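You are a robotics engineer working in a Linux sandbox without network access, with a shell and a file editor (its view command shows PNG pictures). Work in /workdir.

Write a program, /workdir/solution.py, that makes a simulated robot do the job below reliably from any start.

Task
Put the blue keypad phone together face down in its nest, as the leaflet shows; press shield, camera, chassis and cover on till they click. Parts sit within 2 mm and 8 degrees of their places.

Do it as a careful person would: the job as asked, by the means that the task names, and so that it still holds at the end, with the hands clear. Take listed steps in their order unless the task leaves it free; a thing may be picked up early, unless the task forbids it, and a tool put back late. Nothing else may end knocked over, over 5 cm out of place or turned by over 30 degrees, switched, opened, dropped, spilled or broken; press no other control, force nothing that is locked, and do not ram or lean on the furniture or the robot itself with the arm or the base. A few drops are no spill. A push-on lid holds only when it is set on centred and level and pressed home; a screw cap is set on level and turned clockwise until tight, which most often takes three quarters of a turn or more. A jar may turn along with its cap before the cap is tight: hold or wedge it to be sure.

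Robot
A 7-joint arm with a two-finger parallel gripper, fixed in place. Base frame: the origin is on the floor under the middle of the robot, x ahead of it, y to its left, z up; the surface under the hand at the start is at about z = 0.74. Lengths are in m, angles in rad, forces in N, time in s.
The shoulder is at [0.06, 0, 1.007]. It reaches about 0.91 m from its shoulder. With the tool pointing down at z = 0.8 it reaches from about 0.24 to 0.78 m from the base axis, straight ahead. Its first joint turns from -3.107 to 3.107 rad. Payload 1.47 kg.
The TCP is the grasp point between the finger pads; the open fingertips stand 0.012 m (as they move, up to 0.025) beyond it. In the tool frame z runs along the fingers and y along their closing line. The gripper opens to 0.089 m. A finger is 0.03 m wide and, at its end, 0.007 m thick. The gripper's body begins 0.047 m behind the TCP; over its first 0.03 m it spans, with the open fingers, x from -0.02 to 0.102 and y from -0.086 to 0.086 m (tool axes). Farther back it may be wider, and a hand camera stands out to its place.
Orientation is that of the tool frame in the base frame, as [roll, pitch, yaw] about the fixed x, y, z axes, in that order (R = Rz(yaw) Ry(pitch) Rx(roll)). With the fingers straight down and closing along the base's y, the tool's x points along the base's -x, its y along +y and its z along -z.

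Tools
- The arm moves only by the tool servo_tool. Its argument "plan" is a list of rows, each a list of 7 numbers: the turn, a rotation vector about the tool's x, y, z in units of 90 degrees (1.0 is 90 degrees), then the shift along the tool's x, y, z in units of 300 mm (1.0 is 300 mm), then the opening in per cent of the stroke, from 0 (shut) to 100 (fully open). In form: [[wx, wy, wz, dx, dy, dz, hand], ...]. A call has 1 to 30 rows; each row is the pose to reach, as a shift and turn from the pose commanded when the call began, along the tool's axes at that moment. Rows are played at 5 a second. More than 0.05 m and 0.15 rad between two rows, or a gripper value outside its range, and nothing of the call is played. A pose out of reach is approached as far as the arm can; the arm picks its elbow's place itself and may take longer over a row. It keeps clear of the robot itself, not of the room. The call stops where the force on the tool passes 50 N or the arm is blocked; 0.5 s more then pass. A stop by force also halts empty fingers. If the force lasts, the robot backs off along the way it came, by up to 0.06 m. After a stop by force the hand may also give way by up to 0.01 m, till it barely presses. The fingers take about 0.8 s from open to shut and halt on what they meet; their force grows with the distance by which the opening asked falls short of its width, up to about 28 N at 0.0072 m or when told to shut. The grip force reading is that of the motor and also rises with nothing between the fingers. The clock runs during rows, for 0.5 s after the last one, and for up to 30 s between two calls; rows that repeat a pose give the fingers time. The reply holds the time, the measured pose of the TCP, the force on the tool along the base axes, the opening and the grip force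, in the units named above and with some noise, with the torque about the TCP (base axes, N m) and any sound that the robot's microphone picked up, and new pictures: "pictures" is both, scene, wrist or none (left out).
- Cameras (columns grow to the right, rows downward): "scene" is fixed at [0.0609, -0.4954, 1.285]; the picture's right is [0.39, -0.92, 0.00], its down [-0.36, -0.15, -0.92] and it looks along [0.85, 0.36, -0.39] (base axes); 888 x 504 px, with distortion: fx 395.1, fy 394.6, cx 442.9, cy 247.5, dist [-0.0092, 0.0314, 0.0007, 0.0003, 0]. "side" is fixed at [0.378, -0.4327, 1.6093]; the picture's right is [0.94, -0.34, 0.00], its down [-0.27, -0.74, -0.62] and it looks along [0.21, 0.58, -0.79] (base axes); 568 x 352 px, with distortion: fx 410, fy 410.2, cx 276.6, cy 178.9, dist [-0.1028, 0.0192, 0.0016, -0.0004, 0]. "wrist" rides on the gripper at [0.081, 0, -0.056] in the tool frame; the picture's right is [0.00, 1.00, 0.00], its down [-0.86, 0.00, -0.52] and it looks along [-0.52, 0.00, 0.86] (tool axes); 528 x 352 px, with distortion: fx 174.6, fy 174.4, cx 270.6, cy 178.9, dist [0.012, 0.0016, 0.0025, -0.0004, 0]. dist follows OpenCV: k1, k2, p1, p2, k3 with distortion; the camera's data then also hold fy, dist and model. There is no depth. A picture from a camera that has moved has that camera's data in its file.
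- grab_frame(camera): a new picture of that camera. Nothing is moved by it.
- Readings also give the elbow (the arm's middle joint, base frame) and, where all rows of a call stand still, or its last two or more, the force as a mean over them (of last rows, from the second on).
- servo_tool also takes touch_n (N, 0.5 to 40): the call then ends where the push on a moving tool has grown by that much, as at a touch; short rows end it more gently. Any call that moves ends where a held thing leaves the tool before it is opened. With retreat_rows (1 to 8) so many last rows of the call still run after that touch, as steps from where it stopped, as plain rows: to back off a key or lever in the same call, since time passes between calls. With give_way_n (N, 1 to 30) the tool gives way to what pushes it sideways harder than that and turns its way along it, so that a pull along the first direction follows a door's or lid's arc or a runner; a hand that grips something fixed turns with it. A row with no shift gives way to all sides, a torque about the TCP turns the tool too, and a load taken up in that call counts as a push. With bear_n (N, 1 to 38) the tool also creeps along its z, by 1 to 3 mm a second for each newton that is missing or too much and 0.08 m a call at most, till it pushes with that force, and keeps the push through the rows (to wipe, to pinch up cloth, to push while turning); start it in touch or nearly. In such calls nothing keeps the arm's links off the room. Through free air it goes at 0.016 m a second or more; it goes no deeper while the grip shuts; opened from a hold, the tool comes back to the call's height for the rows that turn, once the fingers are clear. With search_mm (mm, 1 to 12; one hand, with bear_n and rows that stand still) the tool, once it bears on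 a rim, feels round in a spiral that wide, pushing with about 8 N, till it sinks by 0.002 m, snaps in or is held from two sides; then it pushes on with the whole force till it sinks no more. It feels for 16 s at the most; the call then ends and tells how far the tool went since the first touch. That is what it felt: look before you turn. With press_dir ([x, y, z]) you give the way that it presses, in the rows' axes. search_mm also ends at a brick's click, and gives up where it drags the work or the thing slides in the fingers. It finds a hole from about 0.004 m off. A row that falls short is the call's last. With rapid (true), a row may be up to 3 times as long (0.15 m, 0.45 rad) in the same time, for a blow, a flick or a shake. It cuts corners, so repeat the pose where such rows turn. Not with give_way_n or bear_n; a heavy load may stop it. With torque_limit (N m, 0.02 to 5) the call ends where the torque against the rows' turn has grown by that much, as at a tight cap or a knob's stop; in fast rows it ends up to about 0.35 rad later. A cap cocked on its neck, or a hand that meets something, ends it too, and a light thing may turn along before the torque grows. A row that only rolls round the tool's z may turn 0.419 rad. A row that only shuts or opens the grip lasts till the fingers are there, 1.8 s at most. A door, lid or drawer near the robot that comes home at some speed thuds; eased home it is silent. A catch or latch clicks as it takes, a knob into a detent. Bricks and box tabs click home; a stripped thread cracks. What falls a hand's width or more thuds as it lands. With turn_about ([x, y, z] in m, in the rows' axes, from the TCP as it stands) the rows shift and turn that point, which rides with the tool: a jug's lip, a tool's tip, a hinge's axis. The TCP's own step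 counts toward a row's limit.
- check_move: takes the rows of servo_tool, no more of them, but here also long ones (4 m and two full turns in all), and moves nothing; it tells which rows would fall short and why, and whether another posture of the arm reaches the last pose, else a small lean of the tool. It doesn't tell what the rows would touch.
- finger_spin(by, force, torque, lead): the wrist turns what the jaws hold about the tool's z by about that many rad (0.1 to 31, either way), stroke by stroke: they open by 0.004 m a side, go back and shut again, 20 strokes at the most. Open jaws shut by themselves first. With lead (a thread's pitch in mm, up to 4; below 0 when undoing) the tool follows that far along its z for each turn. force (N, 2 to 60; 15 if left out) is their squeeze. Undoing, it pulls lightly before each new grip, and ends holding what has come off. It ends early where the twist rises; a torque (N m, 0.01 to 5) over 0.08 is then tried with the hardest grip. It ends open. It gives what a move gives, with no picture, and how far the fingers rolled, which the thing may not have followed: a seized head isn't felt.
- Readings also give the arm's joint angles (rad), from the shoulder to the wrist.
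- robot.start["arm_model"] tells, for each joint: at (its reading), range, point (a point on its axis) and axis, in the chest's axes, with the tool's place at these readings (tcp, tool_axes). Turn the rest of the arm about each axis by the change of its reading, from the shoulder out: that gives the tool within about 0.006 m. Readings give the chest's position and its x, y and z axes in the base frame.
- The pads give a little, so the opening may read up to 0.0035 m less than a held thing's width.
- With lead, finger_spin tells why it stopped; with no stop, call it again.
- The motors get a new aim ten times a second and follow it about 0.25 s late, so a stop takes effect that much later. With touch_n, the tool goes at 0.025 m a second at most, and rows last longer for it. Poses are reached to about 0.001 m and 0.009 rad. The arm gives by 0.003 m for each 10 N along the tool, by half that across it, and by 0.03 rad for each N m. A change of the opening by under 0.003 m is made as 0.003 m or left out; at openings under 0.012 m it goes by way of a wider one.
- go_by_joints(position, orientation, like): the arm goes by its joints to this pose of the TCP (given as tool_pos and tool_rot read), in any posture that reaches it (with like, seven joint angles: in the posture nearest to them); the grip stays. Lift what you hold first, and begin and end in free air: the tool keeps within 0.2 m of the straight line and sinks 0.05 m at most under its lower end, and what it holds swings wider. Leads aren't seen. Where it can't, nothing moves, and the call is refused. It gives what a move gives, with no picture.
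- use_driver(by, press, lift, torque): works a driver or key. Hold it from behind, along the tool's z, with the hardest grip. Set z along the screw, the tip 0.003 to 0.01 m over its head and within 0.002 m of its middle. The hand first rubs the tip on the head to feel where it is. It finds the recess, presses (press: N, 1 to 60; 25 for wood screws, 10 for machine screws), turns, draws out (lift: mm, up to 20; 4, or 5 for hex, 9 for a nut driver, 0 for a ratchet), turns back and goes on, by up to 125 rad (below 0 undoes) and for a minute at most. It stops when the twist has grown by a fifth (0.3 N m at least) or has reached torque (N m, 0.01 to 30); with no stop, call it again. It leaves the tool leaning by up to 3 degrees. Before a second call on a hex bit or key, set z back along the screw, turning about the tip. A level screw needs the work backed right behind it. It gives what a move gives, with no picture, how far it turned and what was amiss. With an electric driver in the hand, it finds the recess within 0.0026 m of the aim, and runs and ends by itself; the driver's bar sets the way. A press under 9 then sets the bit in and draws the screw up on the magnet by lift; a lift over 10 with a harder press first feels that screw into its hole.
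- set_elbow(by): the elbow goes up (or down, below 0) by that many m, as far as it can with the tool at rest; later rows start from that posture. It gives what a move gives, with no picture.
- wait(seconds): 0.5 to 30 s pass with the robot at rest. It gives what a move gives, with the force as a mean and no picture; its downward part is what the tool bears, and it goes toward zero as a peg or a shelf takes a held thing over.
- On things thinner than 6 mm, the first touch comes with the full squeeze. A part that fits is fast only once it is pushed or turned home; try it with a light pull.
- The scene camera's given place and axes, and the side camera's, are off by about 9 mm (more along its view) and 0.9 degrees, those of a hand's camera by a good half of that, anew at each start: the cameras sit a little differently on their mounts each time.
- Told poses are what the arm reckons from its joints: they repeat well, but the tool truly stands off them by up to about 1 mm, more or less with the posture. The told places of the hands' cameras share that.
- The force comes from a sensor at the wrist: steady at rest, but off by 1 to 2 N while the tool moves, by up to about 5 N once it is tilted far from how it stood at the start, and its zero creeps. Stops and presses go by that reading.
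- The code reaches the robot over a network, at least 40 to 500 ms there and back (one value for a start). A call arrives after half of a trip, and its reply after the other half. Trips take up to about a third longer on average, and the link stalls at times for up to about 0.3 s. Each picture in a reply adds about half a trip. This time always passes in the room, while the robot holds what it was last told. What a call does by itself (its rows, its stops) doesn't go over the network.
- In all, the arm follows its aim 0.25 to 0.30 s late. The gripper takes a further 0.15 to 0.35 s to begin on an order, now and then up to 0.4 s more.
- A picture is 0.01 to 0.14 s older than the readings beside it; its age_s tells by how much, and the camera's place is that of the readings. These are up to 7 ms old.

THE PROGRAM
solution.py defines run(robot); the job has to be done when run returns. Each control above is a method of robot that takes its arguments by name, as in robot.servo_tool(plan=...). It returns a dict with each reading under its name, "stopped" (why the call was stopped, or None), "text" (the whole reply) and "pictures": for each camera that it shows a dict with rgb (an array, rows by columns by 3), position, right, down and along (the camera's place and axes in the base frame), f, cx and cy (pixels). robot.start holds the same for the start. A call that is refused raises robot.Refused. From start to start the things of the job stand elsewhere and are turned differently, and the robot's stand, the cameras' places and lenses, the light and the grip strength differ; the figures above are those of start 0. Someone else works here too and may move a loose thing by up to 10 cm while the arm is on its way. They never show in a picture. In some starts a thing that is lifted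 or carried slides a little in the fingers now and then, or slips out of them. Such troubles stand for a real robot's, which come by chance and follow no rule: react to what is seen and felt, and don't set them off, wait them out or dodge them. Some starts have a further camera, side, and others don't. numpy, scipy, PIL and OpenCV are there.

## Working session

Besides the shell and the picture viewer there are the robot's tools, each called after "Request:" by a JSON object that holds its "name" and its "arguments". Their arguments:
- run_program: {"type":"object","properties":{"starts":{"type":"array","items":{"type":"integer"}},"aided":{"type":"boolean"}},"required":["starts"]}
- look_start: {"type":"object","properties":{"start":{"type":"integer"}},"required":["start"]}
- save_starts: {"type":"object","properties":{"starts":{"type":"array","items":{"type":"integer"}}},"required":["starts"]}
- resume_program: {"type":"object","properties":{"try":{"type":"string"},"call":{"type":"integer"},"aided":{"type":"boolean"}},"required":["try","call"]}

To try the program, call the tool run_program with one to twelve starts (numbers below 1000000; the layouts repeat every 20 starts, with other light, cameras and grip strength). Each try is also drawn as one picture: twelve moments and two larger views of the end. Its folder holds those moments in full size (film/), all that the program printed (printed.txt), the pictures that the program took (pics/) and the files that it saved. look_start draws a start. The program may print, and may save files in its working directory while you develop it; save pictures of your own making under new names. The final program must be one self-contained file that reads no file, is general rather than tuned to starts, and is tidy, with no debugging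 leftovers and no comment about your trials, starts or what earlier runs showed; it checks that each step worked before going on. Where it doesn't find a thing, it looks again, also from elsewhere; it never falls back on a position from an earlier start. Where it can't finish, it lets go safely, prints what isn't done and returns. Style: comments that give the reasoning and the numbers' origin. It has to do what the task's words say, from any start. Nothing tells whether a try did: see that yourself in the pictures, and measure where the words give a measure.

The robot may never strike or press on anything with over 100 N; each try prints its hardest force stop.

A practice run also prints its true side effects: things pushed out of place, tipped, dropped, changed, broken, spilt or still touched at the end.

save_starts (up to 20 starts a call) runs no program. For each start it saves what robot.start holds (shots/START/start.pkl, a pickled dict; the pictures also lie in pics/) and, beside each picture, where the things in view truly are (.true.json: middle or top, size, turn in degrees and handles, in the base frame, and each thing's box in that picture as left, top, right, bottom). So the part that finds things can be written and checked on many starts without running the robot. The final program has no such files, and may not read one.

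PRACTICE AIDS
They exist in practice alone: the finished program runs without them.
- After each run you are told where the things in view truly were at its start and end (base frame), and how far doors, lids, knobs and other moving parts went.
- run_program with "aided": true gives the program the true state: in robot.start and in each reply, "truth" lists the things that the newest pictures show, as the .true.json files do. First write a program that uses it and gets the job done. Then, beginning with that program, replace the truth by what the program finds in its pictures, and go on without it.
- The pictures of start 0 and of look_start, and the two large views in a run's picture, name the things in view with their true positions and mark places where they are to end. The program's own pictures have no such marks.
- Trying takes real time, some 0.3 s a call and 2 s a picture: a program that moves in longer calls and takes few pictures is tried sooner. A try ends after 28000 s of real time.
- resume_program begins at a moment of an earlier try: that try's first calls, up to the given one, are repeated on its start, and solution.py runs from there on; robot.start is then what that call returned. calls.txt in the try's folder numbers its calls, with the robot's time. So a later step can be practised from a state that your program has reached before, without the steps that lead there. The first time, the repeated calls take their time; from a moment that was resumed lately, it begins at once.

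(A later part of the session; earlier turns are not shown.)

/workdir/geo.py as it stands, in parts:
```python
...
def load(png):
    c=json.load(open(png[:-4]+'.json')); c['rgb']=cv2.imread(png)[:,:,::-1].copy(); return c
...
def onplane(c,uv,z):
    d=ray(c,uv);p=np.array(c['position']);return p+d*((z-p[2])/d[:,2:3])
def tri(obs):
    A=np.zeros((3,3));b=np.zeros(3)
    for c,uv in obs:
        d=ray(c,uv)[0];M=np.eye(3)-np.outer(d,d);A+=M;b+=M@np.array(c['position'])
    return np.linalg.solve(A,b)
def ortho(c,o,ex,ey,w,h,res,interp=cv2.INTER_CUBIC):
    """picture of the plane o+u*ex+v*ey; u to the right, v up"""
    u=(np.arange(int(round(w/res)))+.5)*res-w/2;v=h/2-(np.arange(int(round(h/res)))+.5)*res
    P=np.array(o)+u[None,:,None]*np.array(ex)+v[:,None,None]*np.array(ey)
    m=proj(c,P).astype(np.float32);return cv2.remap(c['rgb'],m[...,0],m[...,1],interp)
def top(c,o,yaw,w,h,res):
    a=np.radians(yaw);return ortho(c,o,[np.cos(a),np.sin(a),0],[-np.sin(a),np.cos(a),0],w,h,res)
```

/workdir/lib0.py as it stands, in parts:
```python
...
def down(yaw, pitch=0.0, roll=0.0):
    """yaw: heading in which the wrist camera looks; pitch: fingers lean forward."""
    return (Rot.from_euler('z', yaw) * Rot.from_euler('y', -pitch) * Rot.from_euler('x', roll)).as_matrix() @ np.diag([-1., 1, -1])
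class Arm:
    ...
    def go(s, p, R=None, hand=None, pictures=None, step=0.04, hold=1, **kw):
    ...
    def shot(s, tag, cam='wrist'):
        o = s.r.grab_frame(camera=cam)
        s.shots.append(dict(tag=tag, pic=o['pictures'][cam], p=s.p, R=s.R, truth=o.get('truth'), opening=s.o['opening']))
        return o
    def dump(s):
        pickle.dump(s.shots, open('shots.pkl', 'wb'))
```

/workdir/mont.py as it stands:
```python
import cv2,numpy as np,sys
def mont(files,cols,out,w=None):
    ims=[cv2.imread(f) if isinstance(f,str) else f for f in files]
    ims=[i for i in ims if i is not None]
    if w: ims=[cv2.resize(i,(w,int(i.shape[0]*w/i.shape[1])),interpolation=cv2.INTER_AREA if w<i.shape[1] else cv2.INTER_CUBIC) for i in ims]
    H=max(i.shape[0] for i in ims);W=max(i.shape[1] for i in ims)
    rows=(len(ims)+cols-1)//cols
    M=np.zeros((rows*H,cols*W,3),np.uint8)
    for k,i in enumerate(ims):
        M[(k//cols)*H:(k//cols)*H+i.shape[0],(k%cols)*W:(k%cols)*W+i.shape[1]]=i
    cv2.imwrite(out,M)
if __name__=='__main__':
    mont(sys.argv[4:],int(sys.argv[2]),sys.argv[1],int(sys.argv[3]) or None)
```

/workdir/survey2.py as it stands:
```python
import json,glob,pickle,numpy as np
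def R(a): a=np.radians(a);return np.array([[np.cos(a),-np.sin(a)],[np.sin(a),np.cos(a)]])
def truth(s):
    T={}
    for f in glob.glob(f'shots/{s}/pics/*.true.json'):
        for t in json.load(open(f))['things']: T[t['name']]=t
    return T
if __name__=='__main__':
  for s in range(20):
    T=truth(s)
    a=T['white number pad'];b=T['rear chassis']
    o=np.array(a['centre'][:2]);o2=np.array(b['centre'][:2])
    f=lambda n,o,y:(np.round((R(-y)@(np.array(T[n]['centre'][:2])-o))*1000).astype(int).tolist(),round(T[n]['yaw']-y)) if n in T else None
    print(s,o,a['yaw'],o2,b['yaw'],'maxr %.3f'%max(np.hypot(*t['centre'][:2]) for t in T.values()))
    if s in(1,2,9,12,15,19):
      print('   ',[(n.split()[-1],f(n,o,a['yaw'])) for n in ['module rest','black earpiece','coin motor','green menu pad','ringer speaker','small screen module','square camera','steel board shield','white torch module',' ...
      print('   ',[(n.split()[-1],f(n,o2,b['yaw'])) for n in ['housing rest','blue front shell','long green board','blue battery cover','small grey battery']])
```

View /workdir/v/a.png

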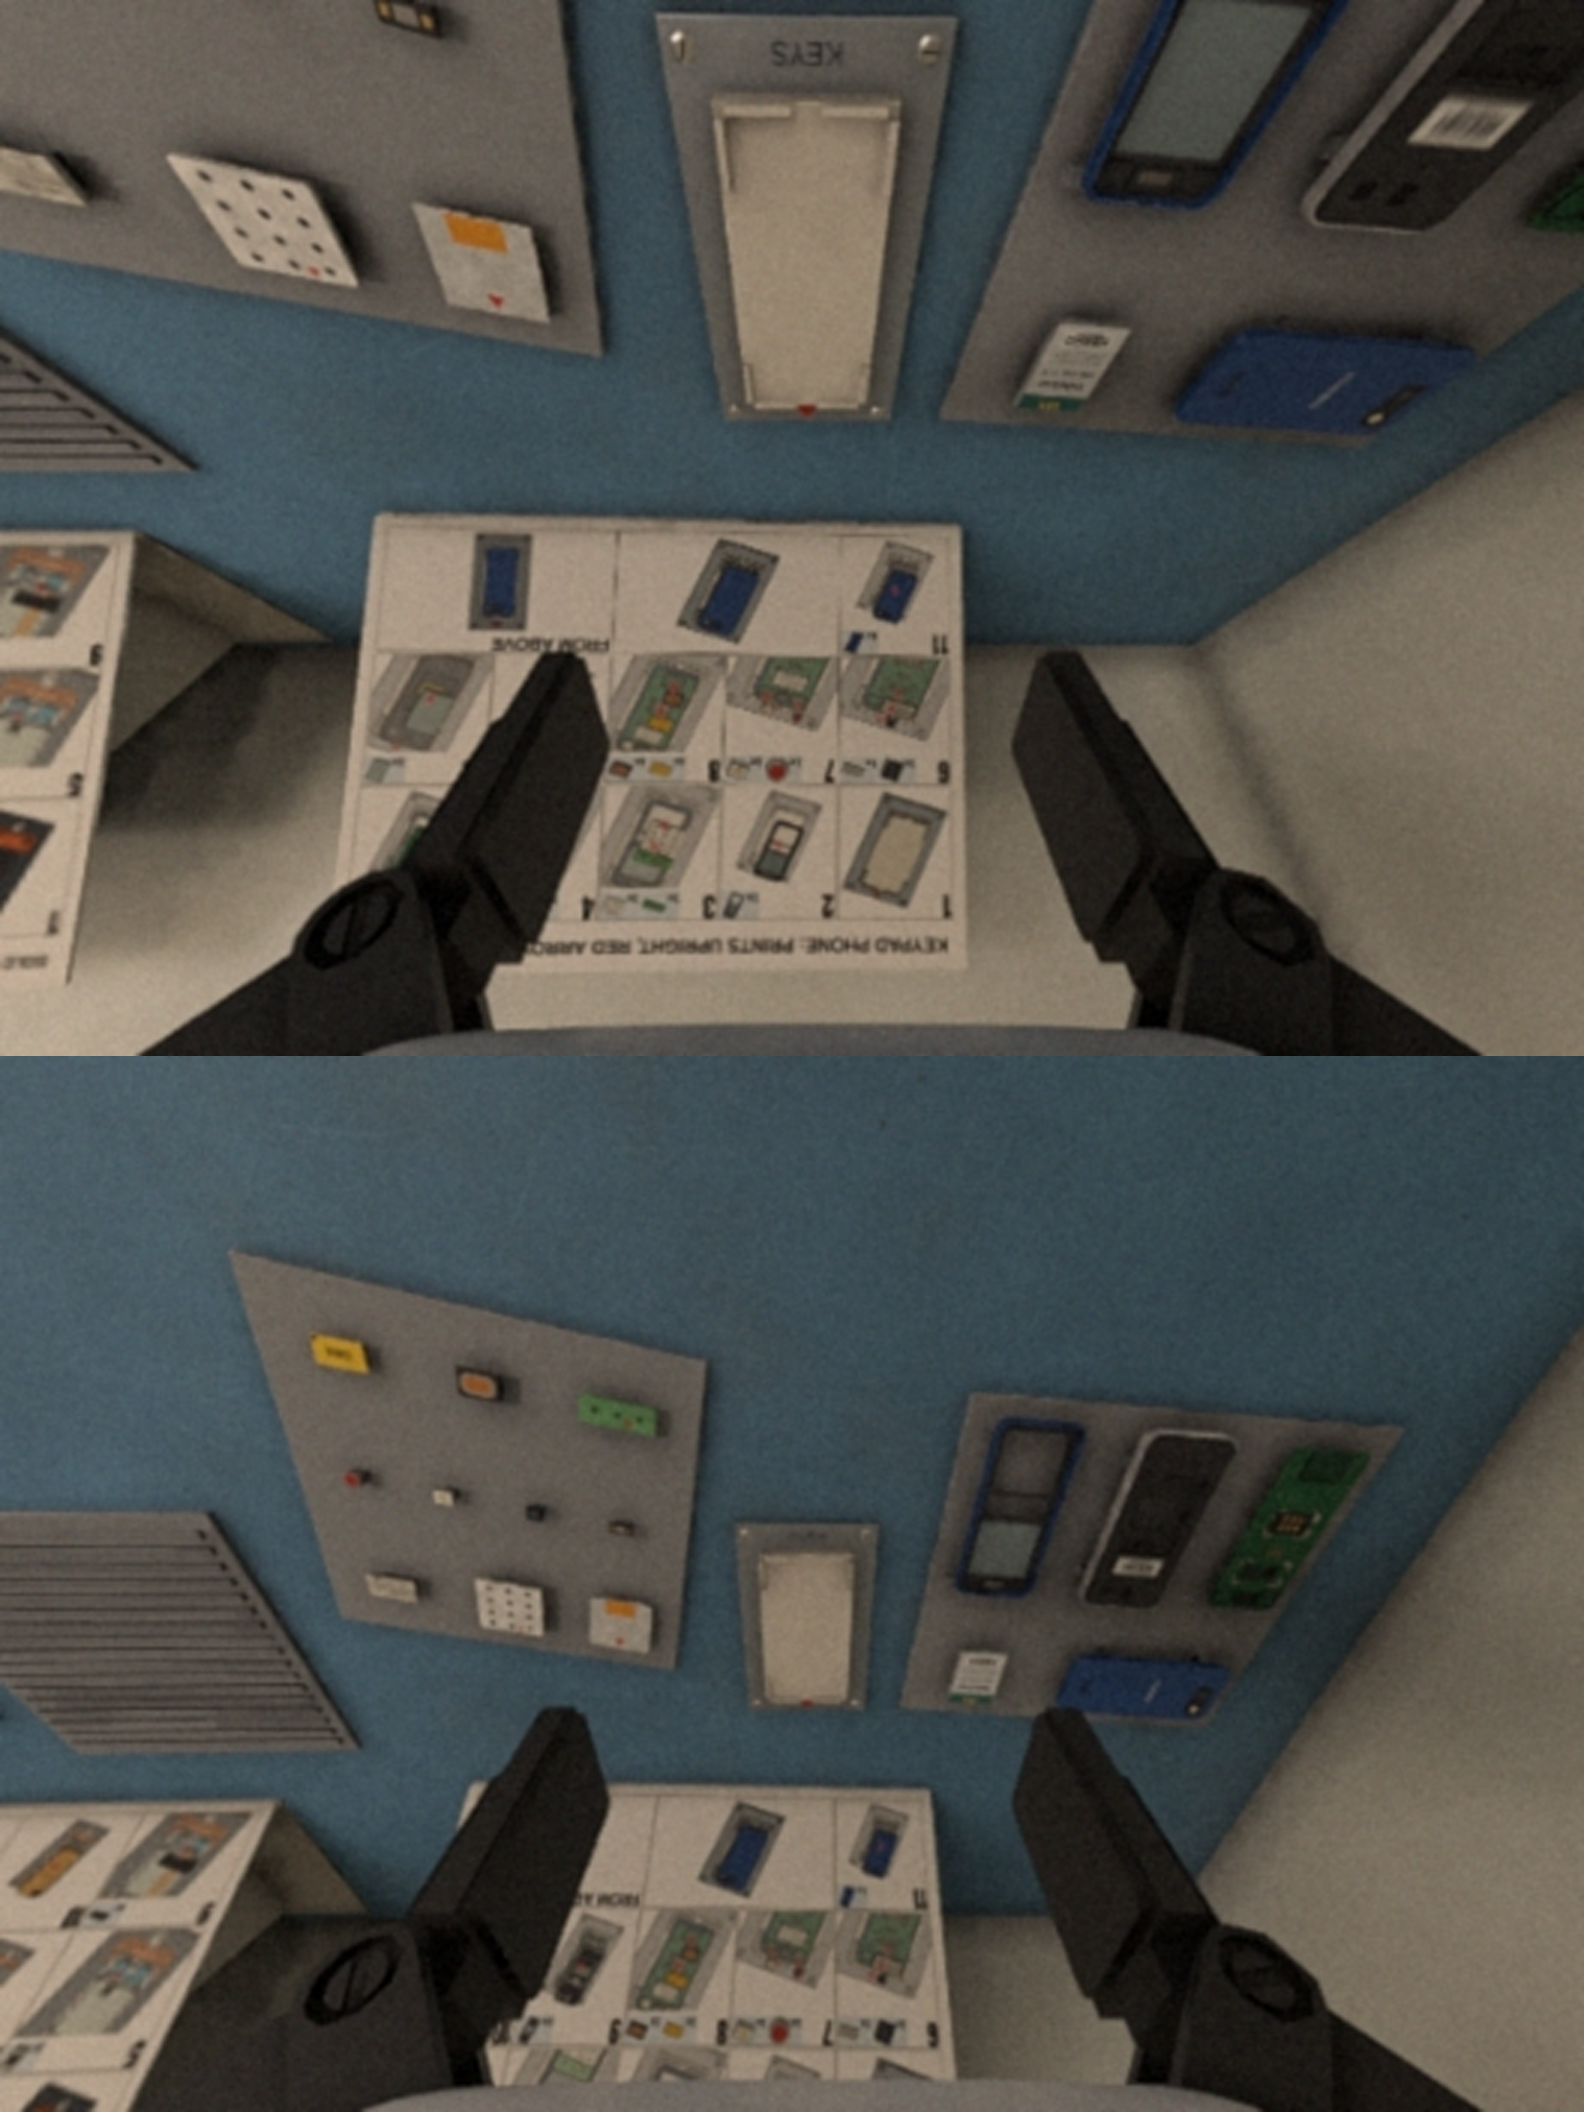

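```bash
cd /workdir; python3 - <<'E'
from geo import *
a=load('runs/003_start8/pics/016_wrist.png');b=load('runs/003_start8/pics/002_wrist.png')
f=lambda x,y:((x+.5)/3-.5,(y+.5)/3-.5)
print(onplane(a,[f(378,514),f(961,526)],0.741)); print(onplane(b,[f(470,728),f(930,735)],0.741))
P=[tri([(a,f(*p)),(b,f(*q))]) for p,q in [((378,514),(470,728)),((961,526),(930,735)),((943,770),(932,972)),((776,770),(779,976)),((940,642),(920,842))]]
print(np.round(P,4))
sc=load('runs/003_start8/pics/000_scene.png');sd=load('runs/003_start8/pics/000_side.png')
cv2.imwrite('v/a.png',np.vstack([cv2.resize(sc['rgb'][:252,222:666,::-1],None,fx=3,fy=3),cv2.resize(sd['rgb'][:,:,::-1],(1332,825))]))
E
```

```text
[[ 0.81308706 -0.30819828  0.741     ]
 [ 0.8265827   0.11145854  0.741     ]]
[[ 0.81345241 -0.31171465  0.741     ]
 [ 0.82498644  0.11074084  0.741     ]]
[[ 0.826  -0.3215  0.7308]
 [ 0.8196  0.1091  0.7458]
 [ 0.8905  0.0888  0.896 ]
 [ 0.9035 -0.0237  0.8936]
 [ 0.863   0.0919  0.8174]]
```

View /workdir/v/a.png

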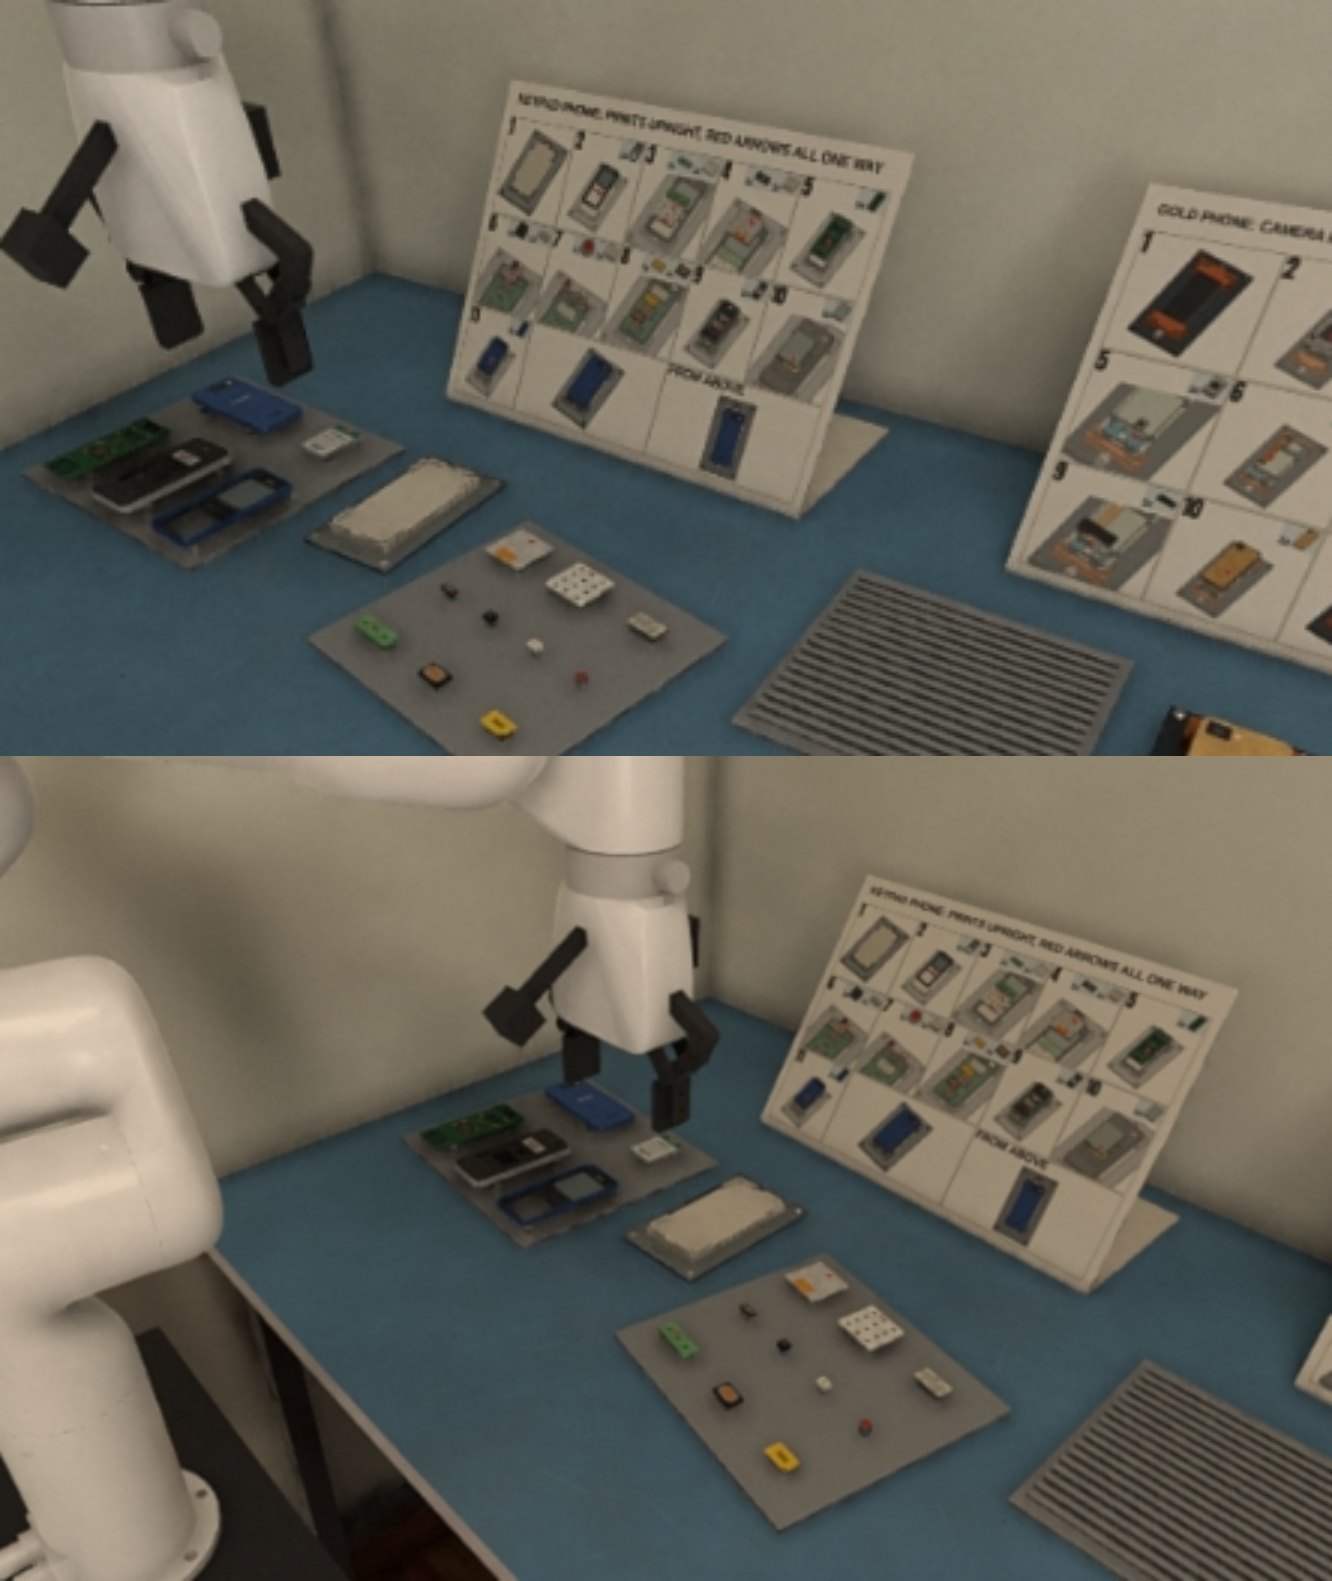

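```bash
cd /workdir; cat lib0.py > solution.py; cat >> solution.py <<'E'

CAM=np.array([0.081,0,-0.056])
def run(robot):
    a = Arm(robot)
    o0=np.array([0.826,0.111,0.741]); ex=np.array([-0.013,-0.421,0]); ex/=np.linalg.norm(ex)
    back=np.cross([0,0,1],ex); lean=np.radians(25.5)
    ey=back*np.sin(lean)+np.array([0,0,np.cos(lean)]); n=np.cross(ex,ey)
    yaw=np.arctan2(back[1],back[0])
    a.go((0.62,0,0.98),down(0,0.6))
    for row,(v,pit) in enumerate([(0.225,1.0),(0.135,0.9),(0.05,0.6)]):
        cols=range(5) if row%2==0 else range(4,-1,-1)
        for c in cols:
            R=down(yaw,pit)
            tgt=o0+ex*(0.05+0.08*c)+ey*v
            d=R@np.array([-0.33,0,0.94])
            # fingertips stay 25 mm off the sheet
            for L in np.arange(0.05,0.3,0.002):
                p=tgt-d*L-R@CAM
                if (p+R@[-0.015,0,0.012]-o0)@n>0.025 and (p+R@[0.015,0,0.012]-o0)@n>0.025 and (p+R@[0.11,0,-0.03])[2]>0.78: break
            o=a.go(p,R); print(row,c,L,o['stopped'],np.round(p-a.p,4),o['contact_force'])
            a.shot(f'leaf{row}{c}')
    a.go((0.6,0,0.95),down(0,0))
    T={t['name']:t for t in robot.start['truth']}
    T['nest']=dict(centre=[0.66,-0.005,0.755],yaw=-90)
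    for nme in ['nest','blue front shell','rear chassis','long green board','blue battery cover','small grey battery']:
        t=T[nme]; yaw=np.radians(T['rear chassis']['yaw']+90) if nme!='nest' else 0
        for dx in ((-0.04,0,0.04) if nme in('nest','blue front shell','rear chassis','long green board') else (0,)):
            R=down(yaw,-0.3); tgt=np.array(t['centre'])+dx*np.array([np.cos(yaw),np.sin(yaw),0])
            p=tgt+[0,0,0.11]-R@CAM
            o=a.go(p,R); print(nme,o['stopped'],np.round(p-a.p,4),p[2]); a.shot(f'{nme}{dx}')
    a.go((0.6,0,0.9),down(0,0))
    for nme in ['small screen module','white number pad','steel board shield','coin motor','white torch module','square camera','black earpiece','green menu pad','ringer speaker','yellow sim card']:
        t=T[nme]; yaw=np.radians(t['yaw']+90)
        R=down(yaw,0); p=np.array(t['centre'])+[0,0,0.03]+R@[-0.05,0,0]
        o=a.go(p,R); print(nme,o['stopped'],np.round(p-a.p,4),p[2]); a.shot(f'{nme}')
    a.dump()
E
```

```text
(no output)
```

Request:
{"name": "run_program", "arguments": {"starts": [8], "aided": true}}

```text
start 8: the program ran to its end; ended at 63 s after 81 calls; force stops 0; side effects: none; picture: runs/004_start8/film.png
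truly, at the start (base frame, m): blue front shell middle [0.545, 0.129, 0.756], turned -95.0 degrees; white number pad middle [0.615, -0.21, 0.755], turned -102.0 degrees; green menu pad middle [0.483, -0.11, 0.755], turned -102.0 degrees; long green board middle [0.559, 0.305, 0.754], turned -95.0 degrees; small screen module middle [0.631, -0.137, 0.754], turned -102.0 degrees; black earpiece middle [0.555, -0.123, 0.754], turned -102.0 degrees; white torch module middle [0.533, -0.226, 0.755], turned -102.0 degrees; coin motor middle [0.522, -0.277, 0.755], turned -102.0 degrees; ringer speaker middle [0.468, -0.184, 0.755], turned -102.0 degrees; yellow sim card middle [0.453, -0.254, 0.753], turned -102.0 degrees; small grey battery middle [0.678, 0.127, 0.756], turned -95.0 degrees; steel board shield middle [0.599, -0.286, 0.755], turned -102.0 degrees; square camera middle [0.544, -0.175, 0.755], turned -102.0 degrees; rear chassis middle [0.552, 0.217, 0.757], turned -95.0 degrees; blue battery cover middle [0.689, 0.256, 0.756], turned -5.0 degrees; module rest middle [0.544, -0.2, 0.746], turned -102.0 degrees
truly, at the end (base frame, m): blue front shell middle [0.545, 0.129, 0.756], turned -95.0 degrees; white number pad middle [0.615, -0.21, 0.755], turned -102.0 degrees; green menu pad middle [0.483, -0.11, 0.755], turned -102.0 degrees; long green board middle [0.559, 0.305, 0.754], turned -95.0 degrees; small screen module middle [0.631, -0.137, 0.754], turned -102.0 degrees; black earpiece middle [0.555, -0.123, 0.754], turned -102.0 degrees; white torch module middle [0.533, -0.226, 0.755], turned -102.0 degrees; coin motor middle [0.522, -0.277, 0.755], turned -102.0 degrees; ringer speaker middle [0.468, -0.184, 0.755], turned -102.0 degrees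; yellow sim card middle [0.453, -0.254, 0.753], turned -102.0 degrees; small grey battery middle [0.678, 0.127, 0.756], turned -95.0 degrees; steel board shield middle [0.599, -0.286, 0.755], turned -102.0 degrees; square camera middle [0.544, -0.175, 0.755], turned -102.0 degrees; rear chassis middle [0.552, 0.217, 0.757], turned -95.0 degrees; blue battery cover middle [0.689, 0.256, 0.756], turned -5.0 degrees; module rest middle [0.544, -0.2, 0.746], turned -102.0 degrees
.10800000000000005 None [ 0.0003  0.0011 -0.0018] [-0.3, 0.1, -0.2]
0 1 0.10800000000000005 None [-0.0002 -0.0005  0.0003] [-0.1, 0.1, -0.1]
0 2 0.10800000000000005 None [-0.0003  0.0002  0.0005] [-0.1, 0.3, -0.1]
0 3 0.10800000000000005 None [-0.      0.0004 -0.0006] [-0.1, 0.0, -0.1]
0 4 0.10800000000000005 None [-0.0004 -0.014   0.0003] [-0.1, -0.2, -0.2]
1 4 0.11400000000000006 None [-0.0002 -0.0013 -0.0004] [-0.1, -0.1, 0.0]
1 3 0.11400000000000006 None [ 0.0005  0.0005 -0.0001] [0.0, 0.1, -0.1]
1 2 0.11400000000000006 None [-0.0003 -0.0001 -0.0001] [0.0, 0.0, -0.2]
1 1 0.11400000000000006 None [-0.0001  0.0005  0.0002] [-0.1, 0.1, -0.1]
1 0 0.11400000000000006 None [-0.0003 -0.0005 -0.0001] [-0.1, 0.1, -0.2]
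2 0 0.13600000000000007 None [ 0.0005 -0.0002 -0.001 ] [0.1, 0.1, 0.1]
2 1 0.13600000000000007 None [-0.0003 -0.0001  0.0005] [0.0, 0.1, 0.1]
2 2 0.13600000000000007 None [-0.0006  0.0003  0.0002] [0.0, -0.1, 0.0]
2 3 0.13600000000000007 None [-0.0001  0.0002 -0.0002] [0.0, 0.0, 0.0]
2 4 0.13600000000000007 None [ 0.0008 -0.0003  0.    ] [0.0, 0.1, -0.1]
nest None [ 0.0001 -0.0005  0.0005] 0.7875640198693975
nest None [ 0.0152  0.0001 -0.0004] 0.7875640198693975
nest None [ 0.0543  0.0002 -0.0011] 0.7875640198693975
blue front shell None [ 0.0003  0.0003 -0.    ] 0.7885640198693975
blue front shell None [0.0002 0.0002 0.001 ] 0.7885640198693975
blue front shell None [ 0.0004  0.0007 -0.0006] 0.7885640198693975
rear chassis None [-0.0004 -0.0003 -0.0002] 0.7895640198693975
rear chassis None [-0.0001 -0.0003  0.0008] 0.7895640198693975
rear chassis None [ 0.019  -0.0016 -0.0003] 0.7895640198693975
long green board None [-0.0503  0.0871 -0.0023] 0.7865640198693975
long green board None [-0.0095  0.0802 -0.0025] 0.7865640198693975
long green board None [ 0.0309  0.0756 -0.0025] 0.7865640198693975
blue battery cover None [ 0.1202  0.0296 -0.0005] 0.7885640198693975
small grey battery None [ 0.1028 -0.0941 -0.0005] 0.7885640198693975
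small screen module None [-0.0005 -0.0001  0.    ] 0.784
white number pad None [ 0.0004  0.0005 -0.0002] 0.785
steel board shield None [-0.0002  0.0004  0.0007] 0.785
coin motor None [ 0.0005 -0.0012 -0.0006] 0.785
white torch module None [-0.0005  0.0008  0.    ] 0.785
square camera None [-0.0003 -0.0001  0.0002] 0.785
black earpiece None [0.     0.0002 0.0006] 0.784
green menu pad None [-0.0008 -0.0002 -0.0004] 0.785
ringer speaker None [ 0.001   0.0001 -0.0004] 0.785
yellow sim card None [-0.0001  0.0004 -0.0002] 0.783
```

```bash
cd /workdir; python3 - <<'E'
from geo import *
from mont import mont
S={s['tag']:s for s in pickle.load(open('runs/004_start8/shots.pkl','rb'))}
o0=np.array([0.826,0.111,0.741]); ex=np.array([-0.013,-0.421,0]); ex/=np.linalg.norm(ex)
back=np.cross([0,0,1],ex); lean=np.radians(25.5)
ey=back*np.sin(lean)+np.array([0,0,np.cos(lean)])
ims=[]
for row,v in enumerate((0.225,0.135,0.05)):
    for c in range(5):
        im=ortho(S[f'leaf{row}{c}']['pic'],o0+ex*(0.05+0.08*c)+ey*v,ex,ey,0.095,0.1,0.00015)
        ims.append(np.clip(im[:,:,::-1]*1.4,0,255).astype(np.uint8))
mont(ims[1:5]+ims[5:7],3,'v/a.png');mont(ims[7:12]+ims[13:14],3,'v/b.png')
E
```

```text
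(no output)
```

View /workdir/v/a.png

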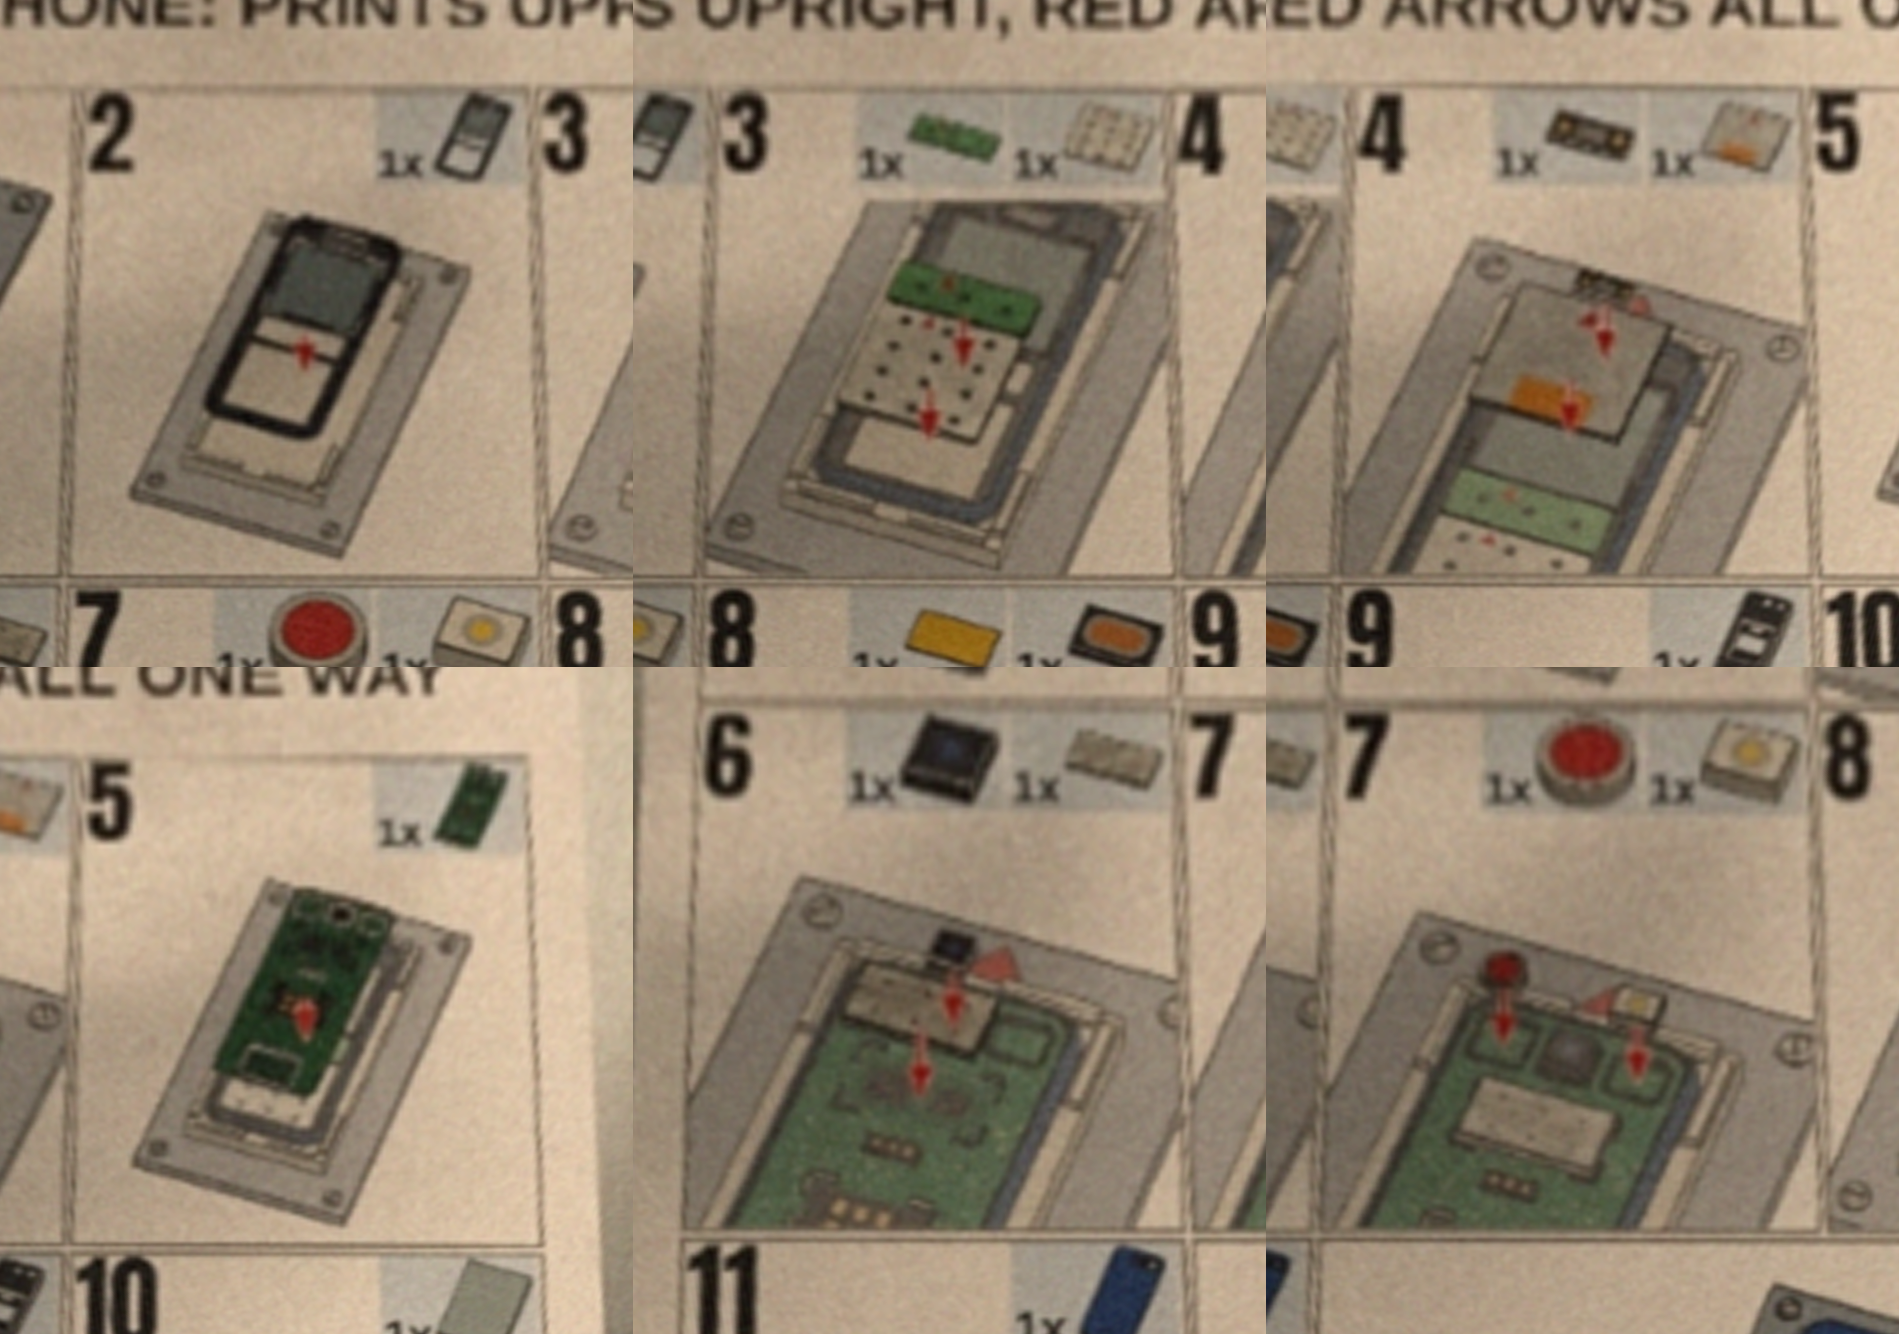

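View /workdir/v/b.png

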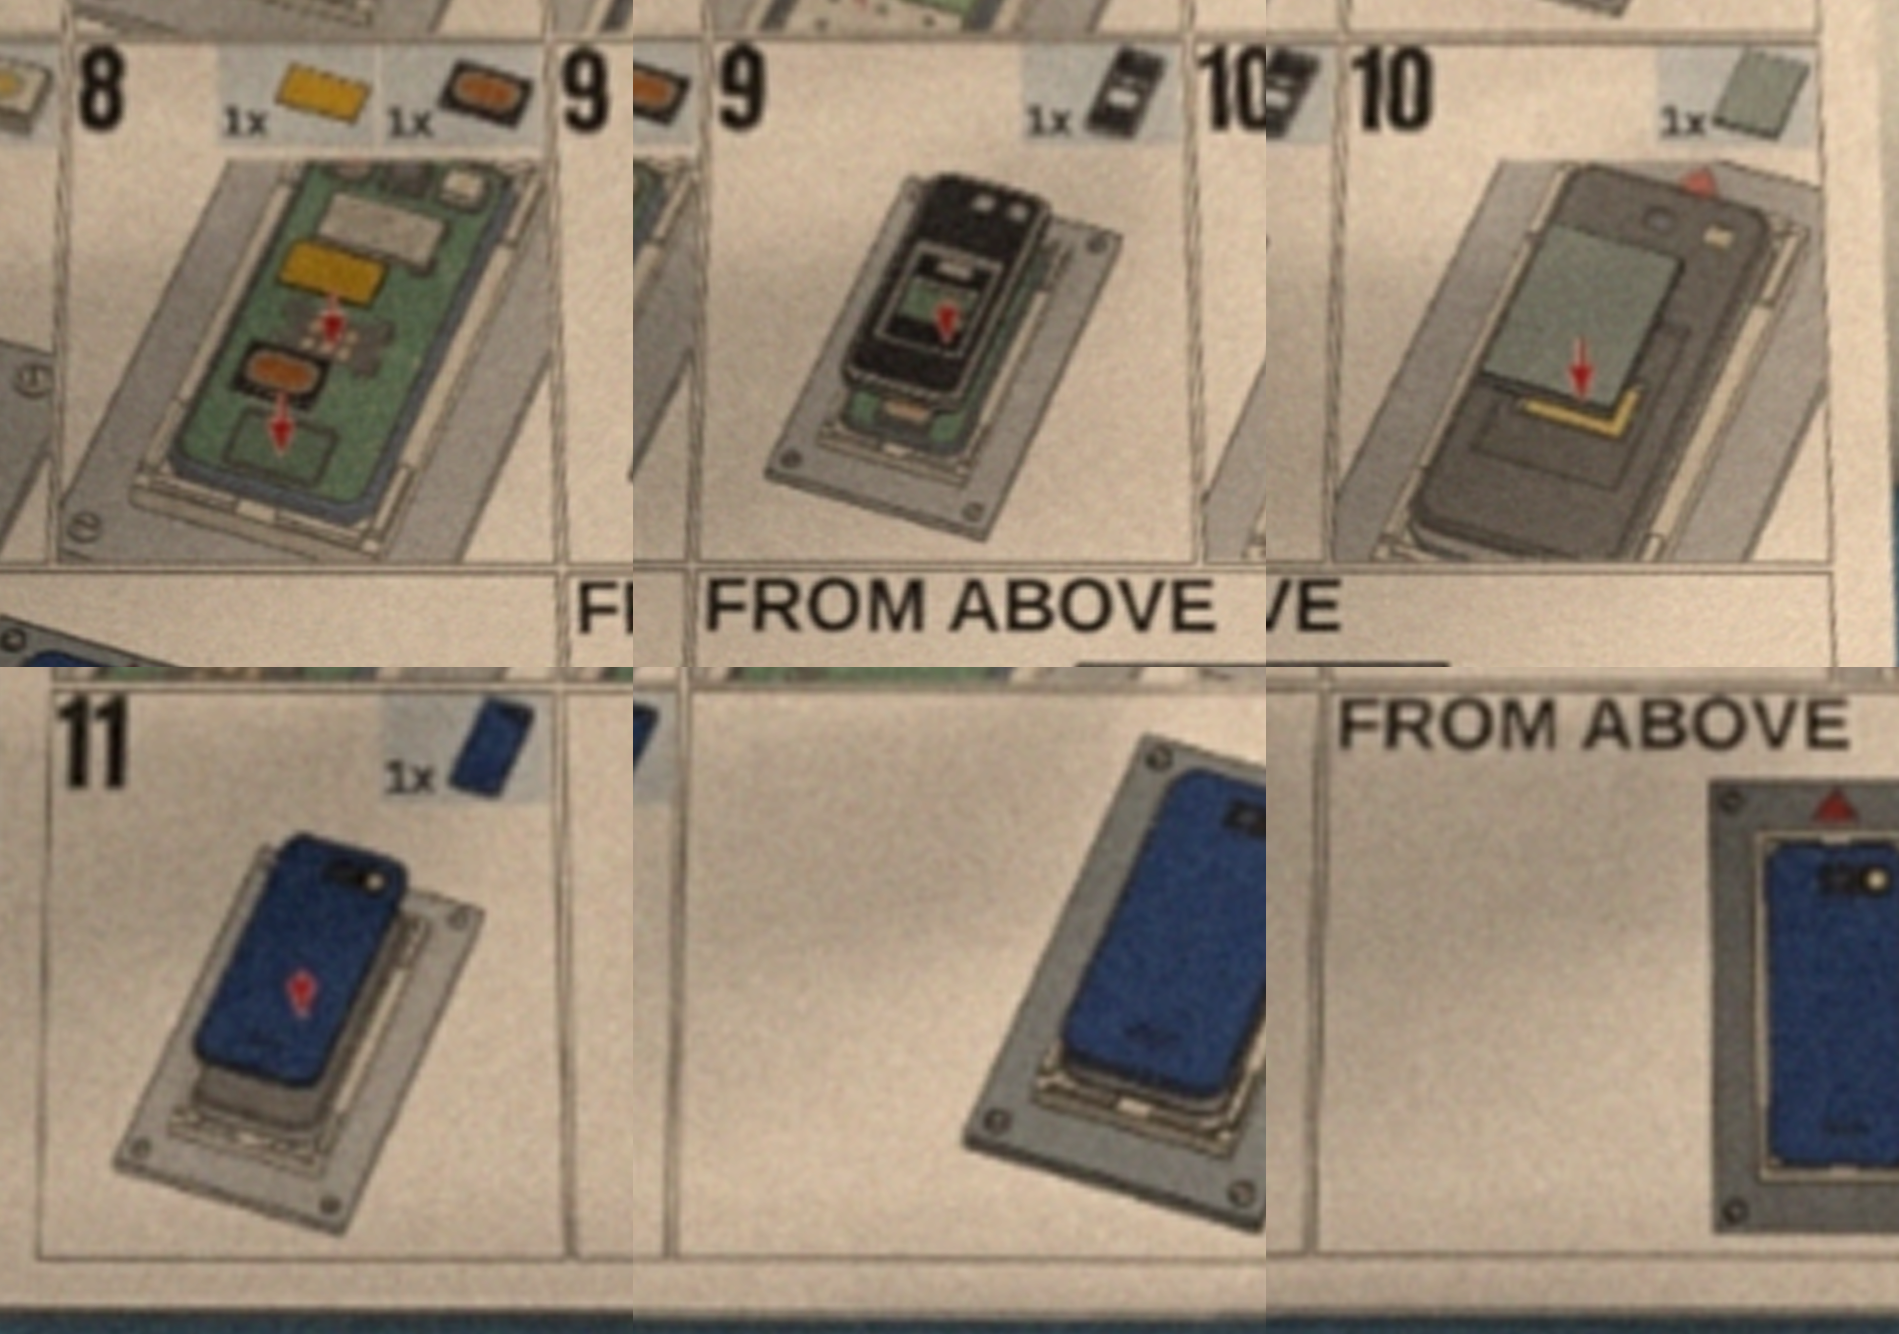

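```bash
cd /workdir; python3 - <<'E'
from geo import *
from mont import mont
L=pickle.load(open('runs/004_start8/shots.pkl','rb'));S={s['tag']:s for s in L}
T={t['name']:t for t in L[-1]['truth']}
from survey2 import truth
T=truth(8)
br=lambda im:np.clip(255*(im[:,:,::-1]/255*1.3)**0.75,0,255).astype(np.uint8)
ims=[]
for n,tag,z in [('nest','nest-0.04',0.752),('blue front shell','blue front shell-0.04',0.757),('blue front shell','blue front shell0.04',0.757),('rear chassis','rear chassis0',0.761),('long green board','long green board0',0.755)]:
    t=T.get(n,dict(centre=[0.645,-0.001,0.755],yaw=-90))
    ims.append(br(top(S[tag]['pic'],t['centre'][:2]+[z],t['yaw'],0.08 if n!='nest' else 0.1,0.17,0.0002)))
cv2.imwrite('v/a.png',np.hstack(ims))
ims=[]
for n in ['small screen module','white number pad','steel board shield','coin motor','white torch module','square camera','black earpiece','green menu pad','ringer speaker','yellow sim card']:
    t=T[n]; ims.append(br(top(S[n]['pic'],t['centre'][:2]+[t['foot_top_z'][1]],t['yaw'],0.056,0.056,0.00015)))
mont(ims,5,'v/b.png')
E
```

```text
(no output)
```

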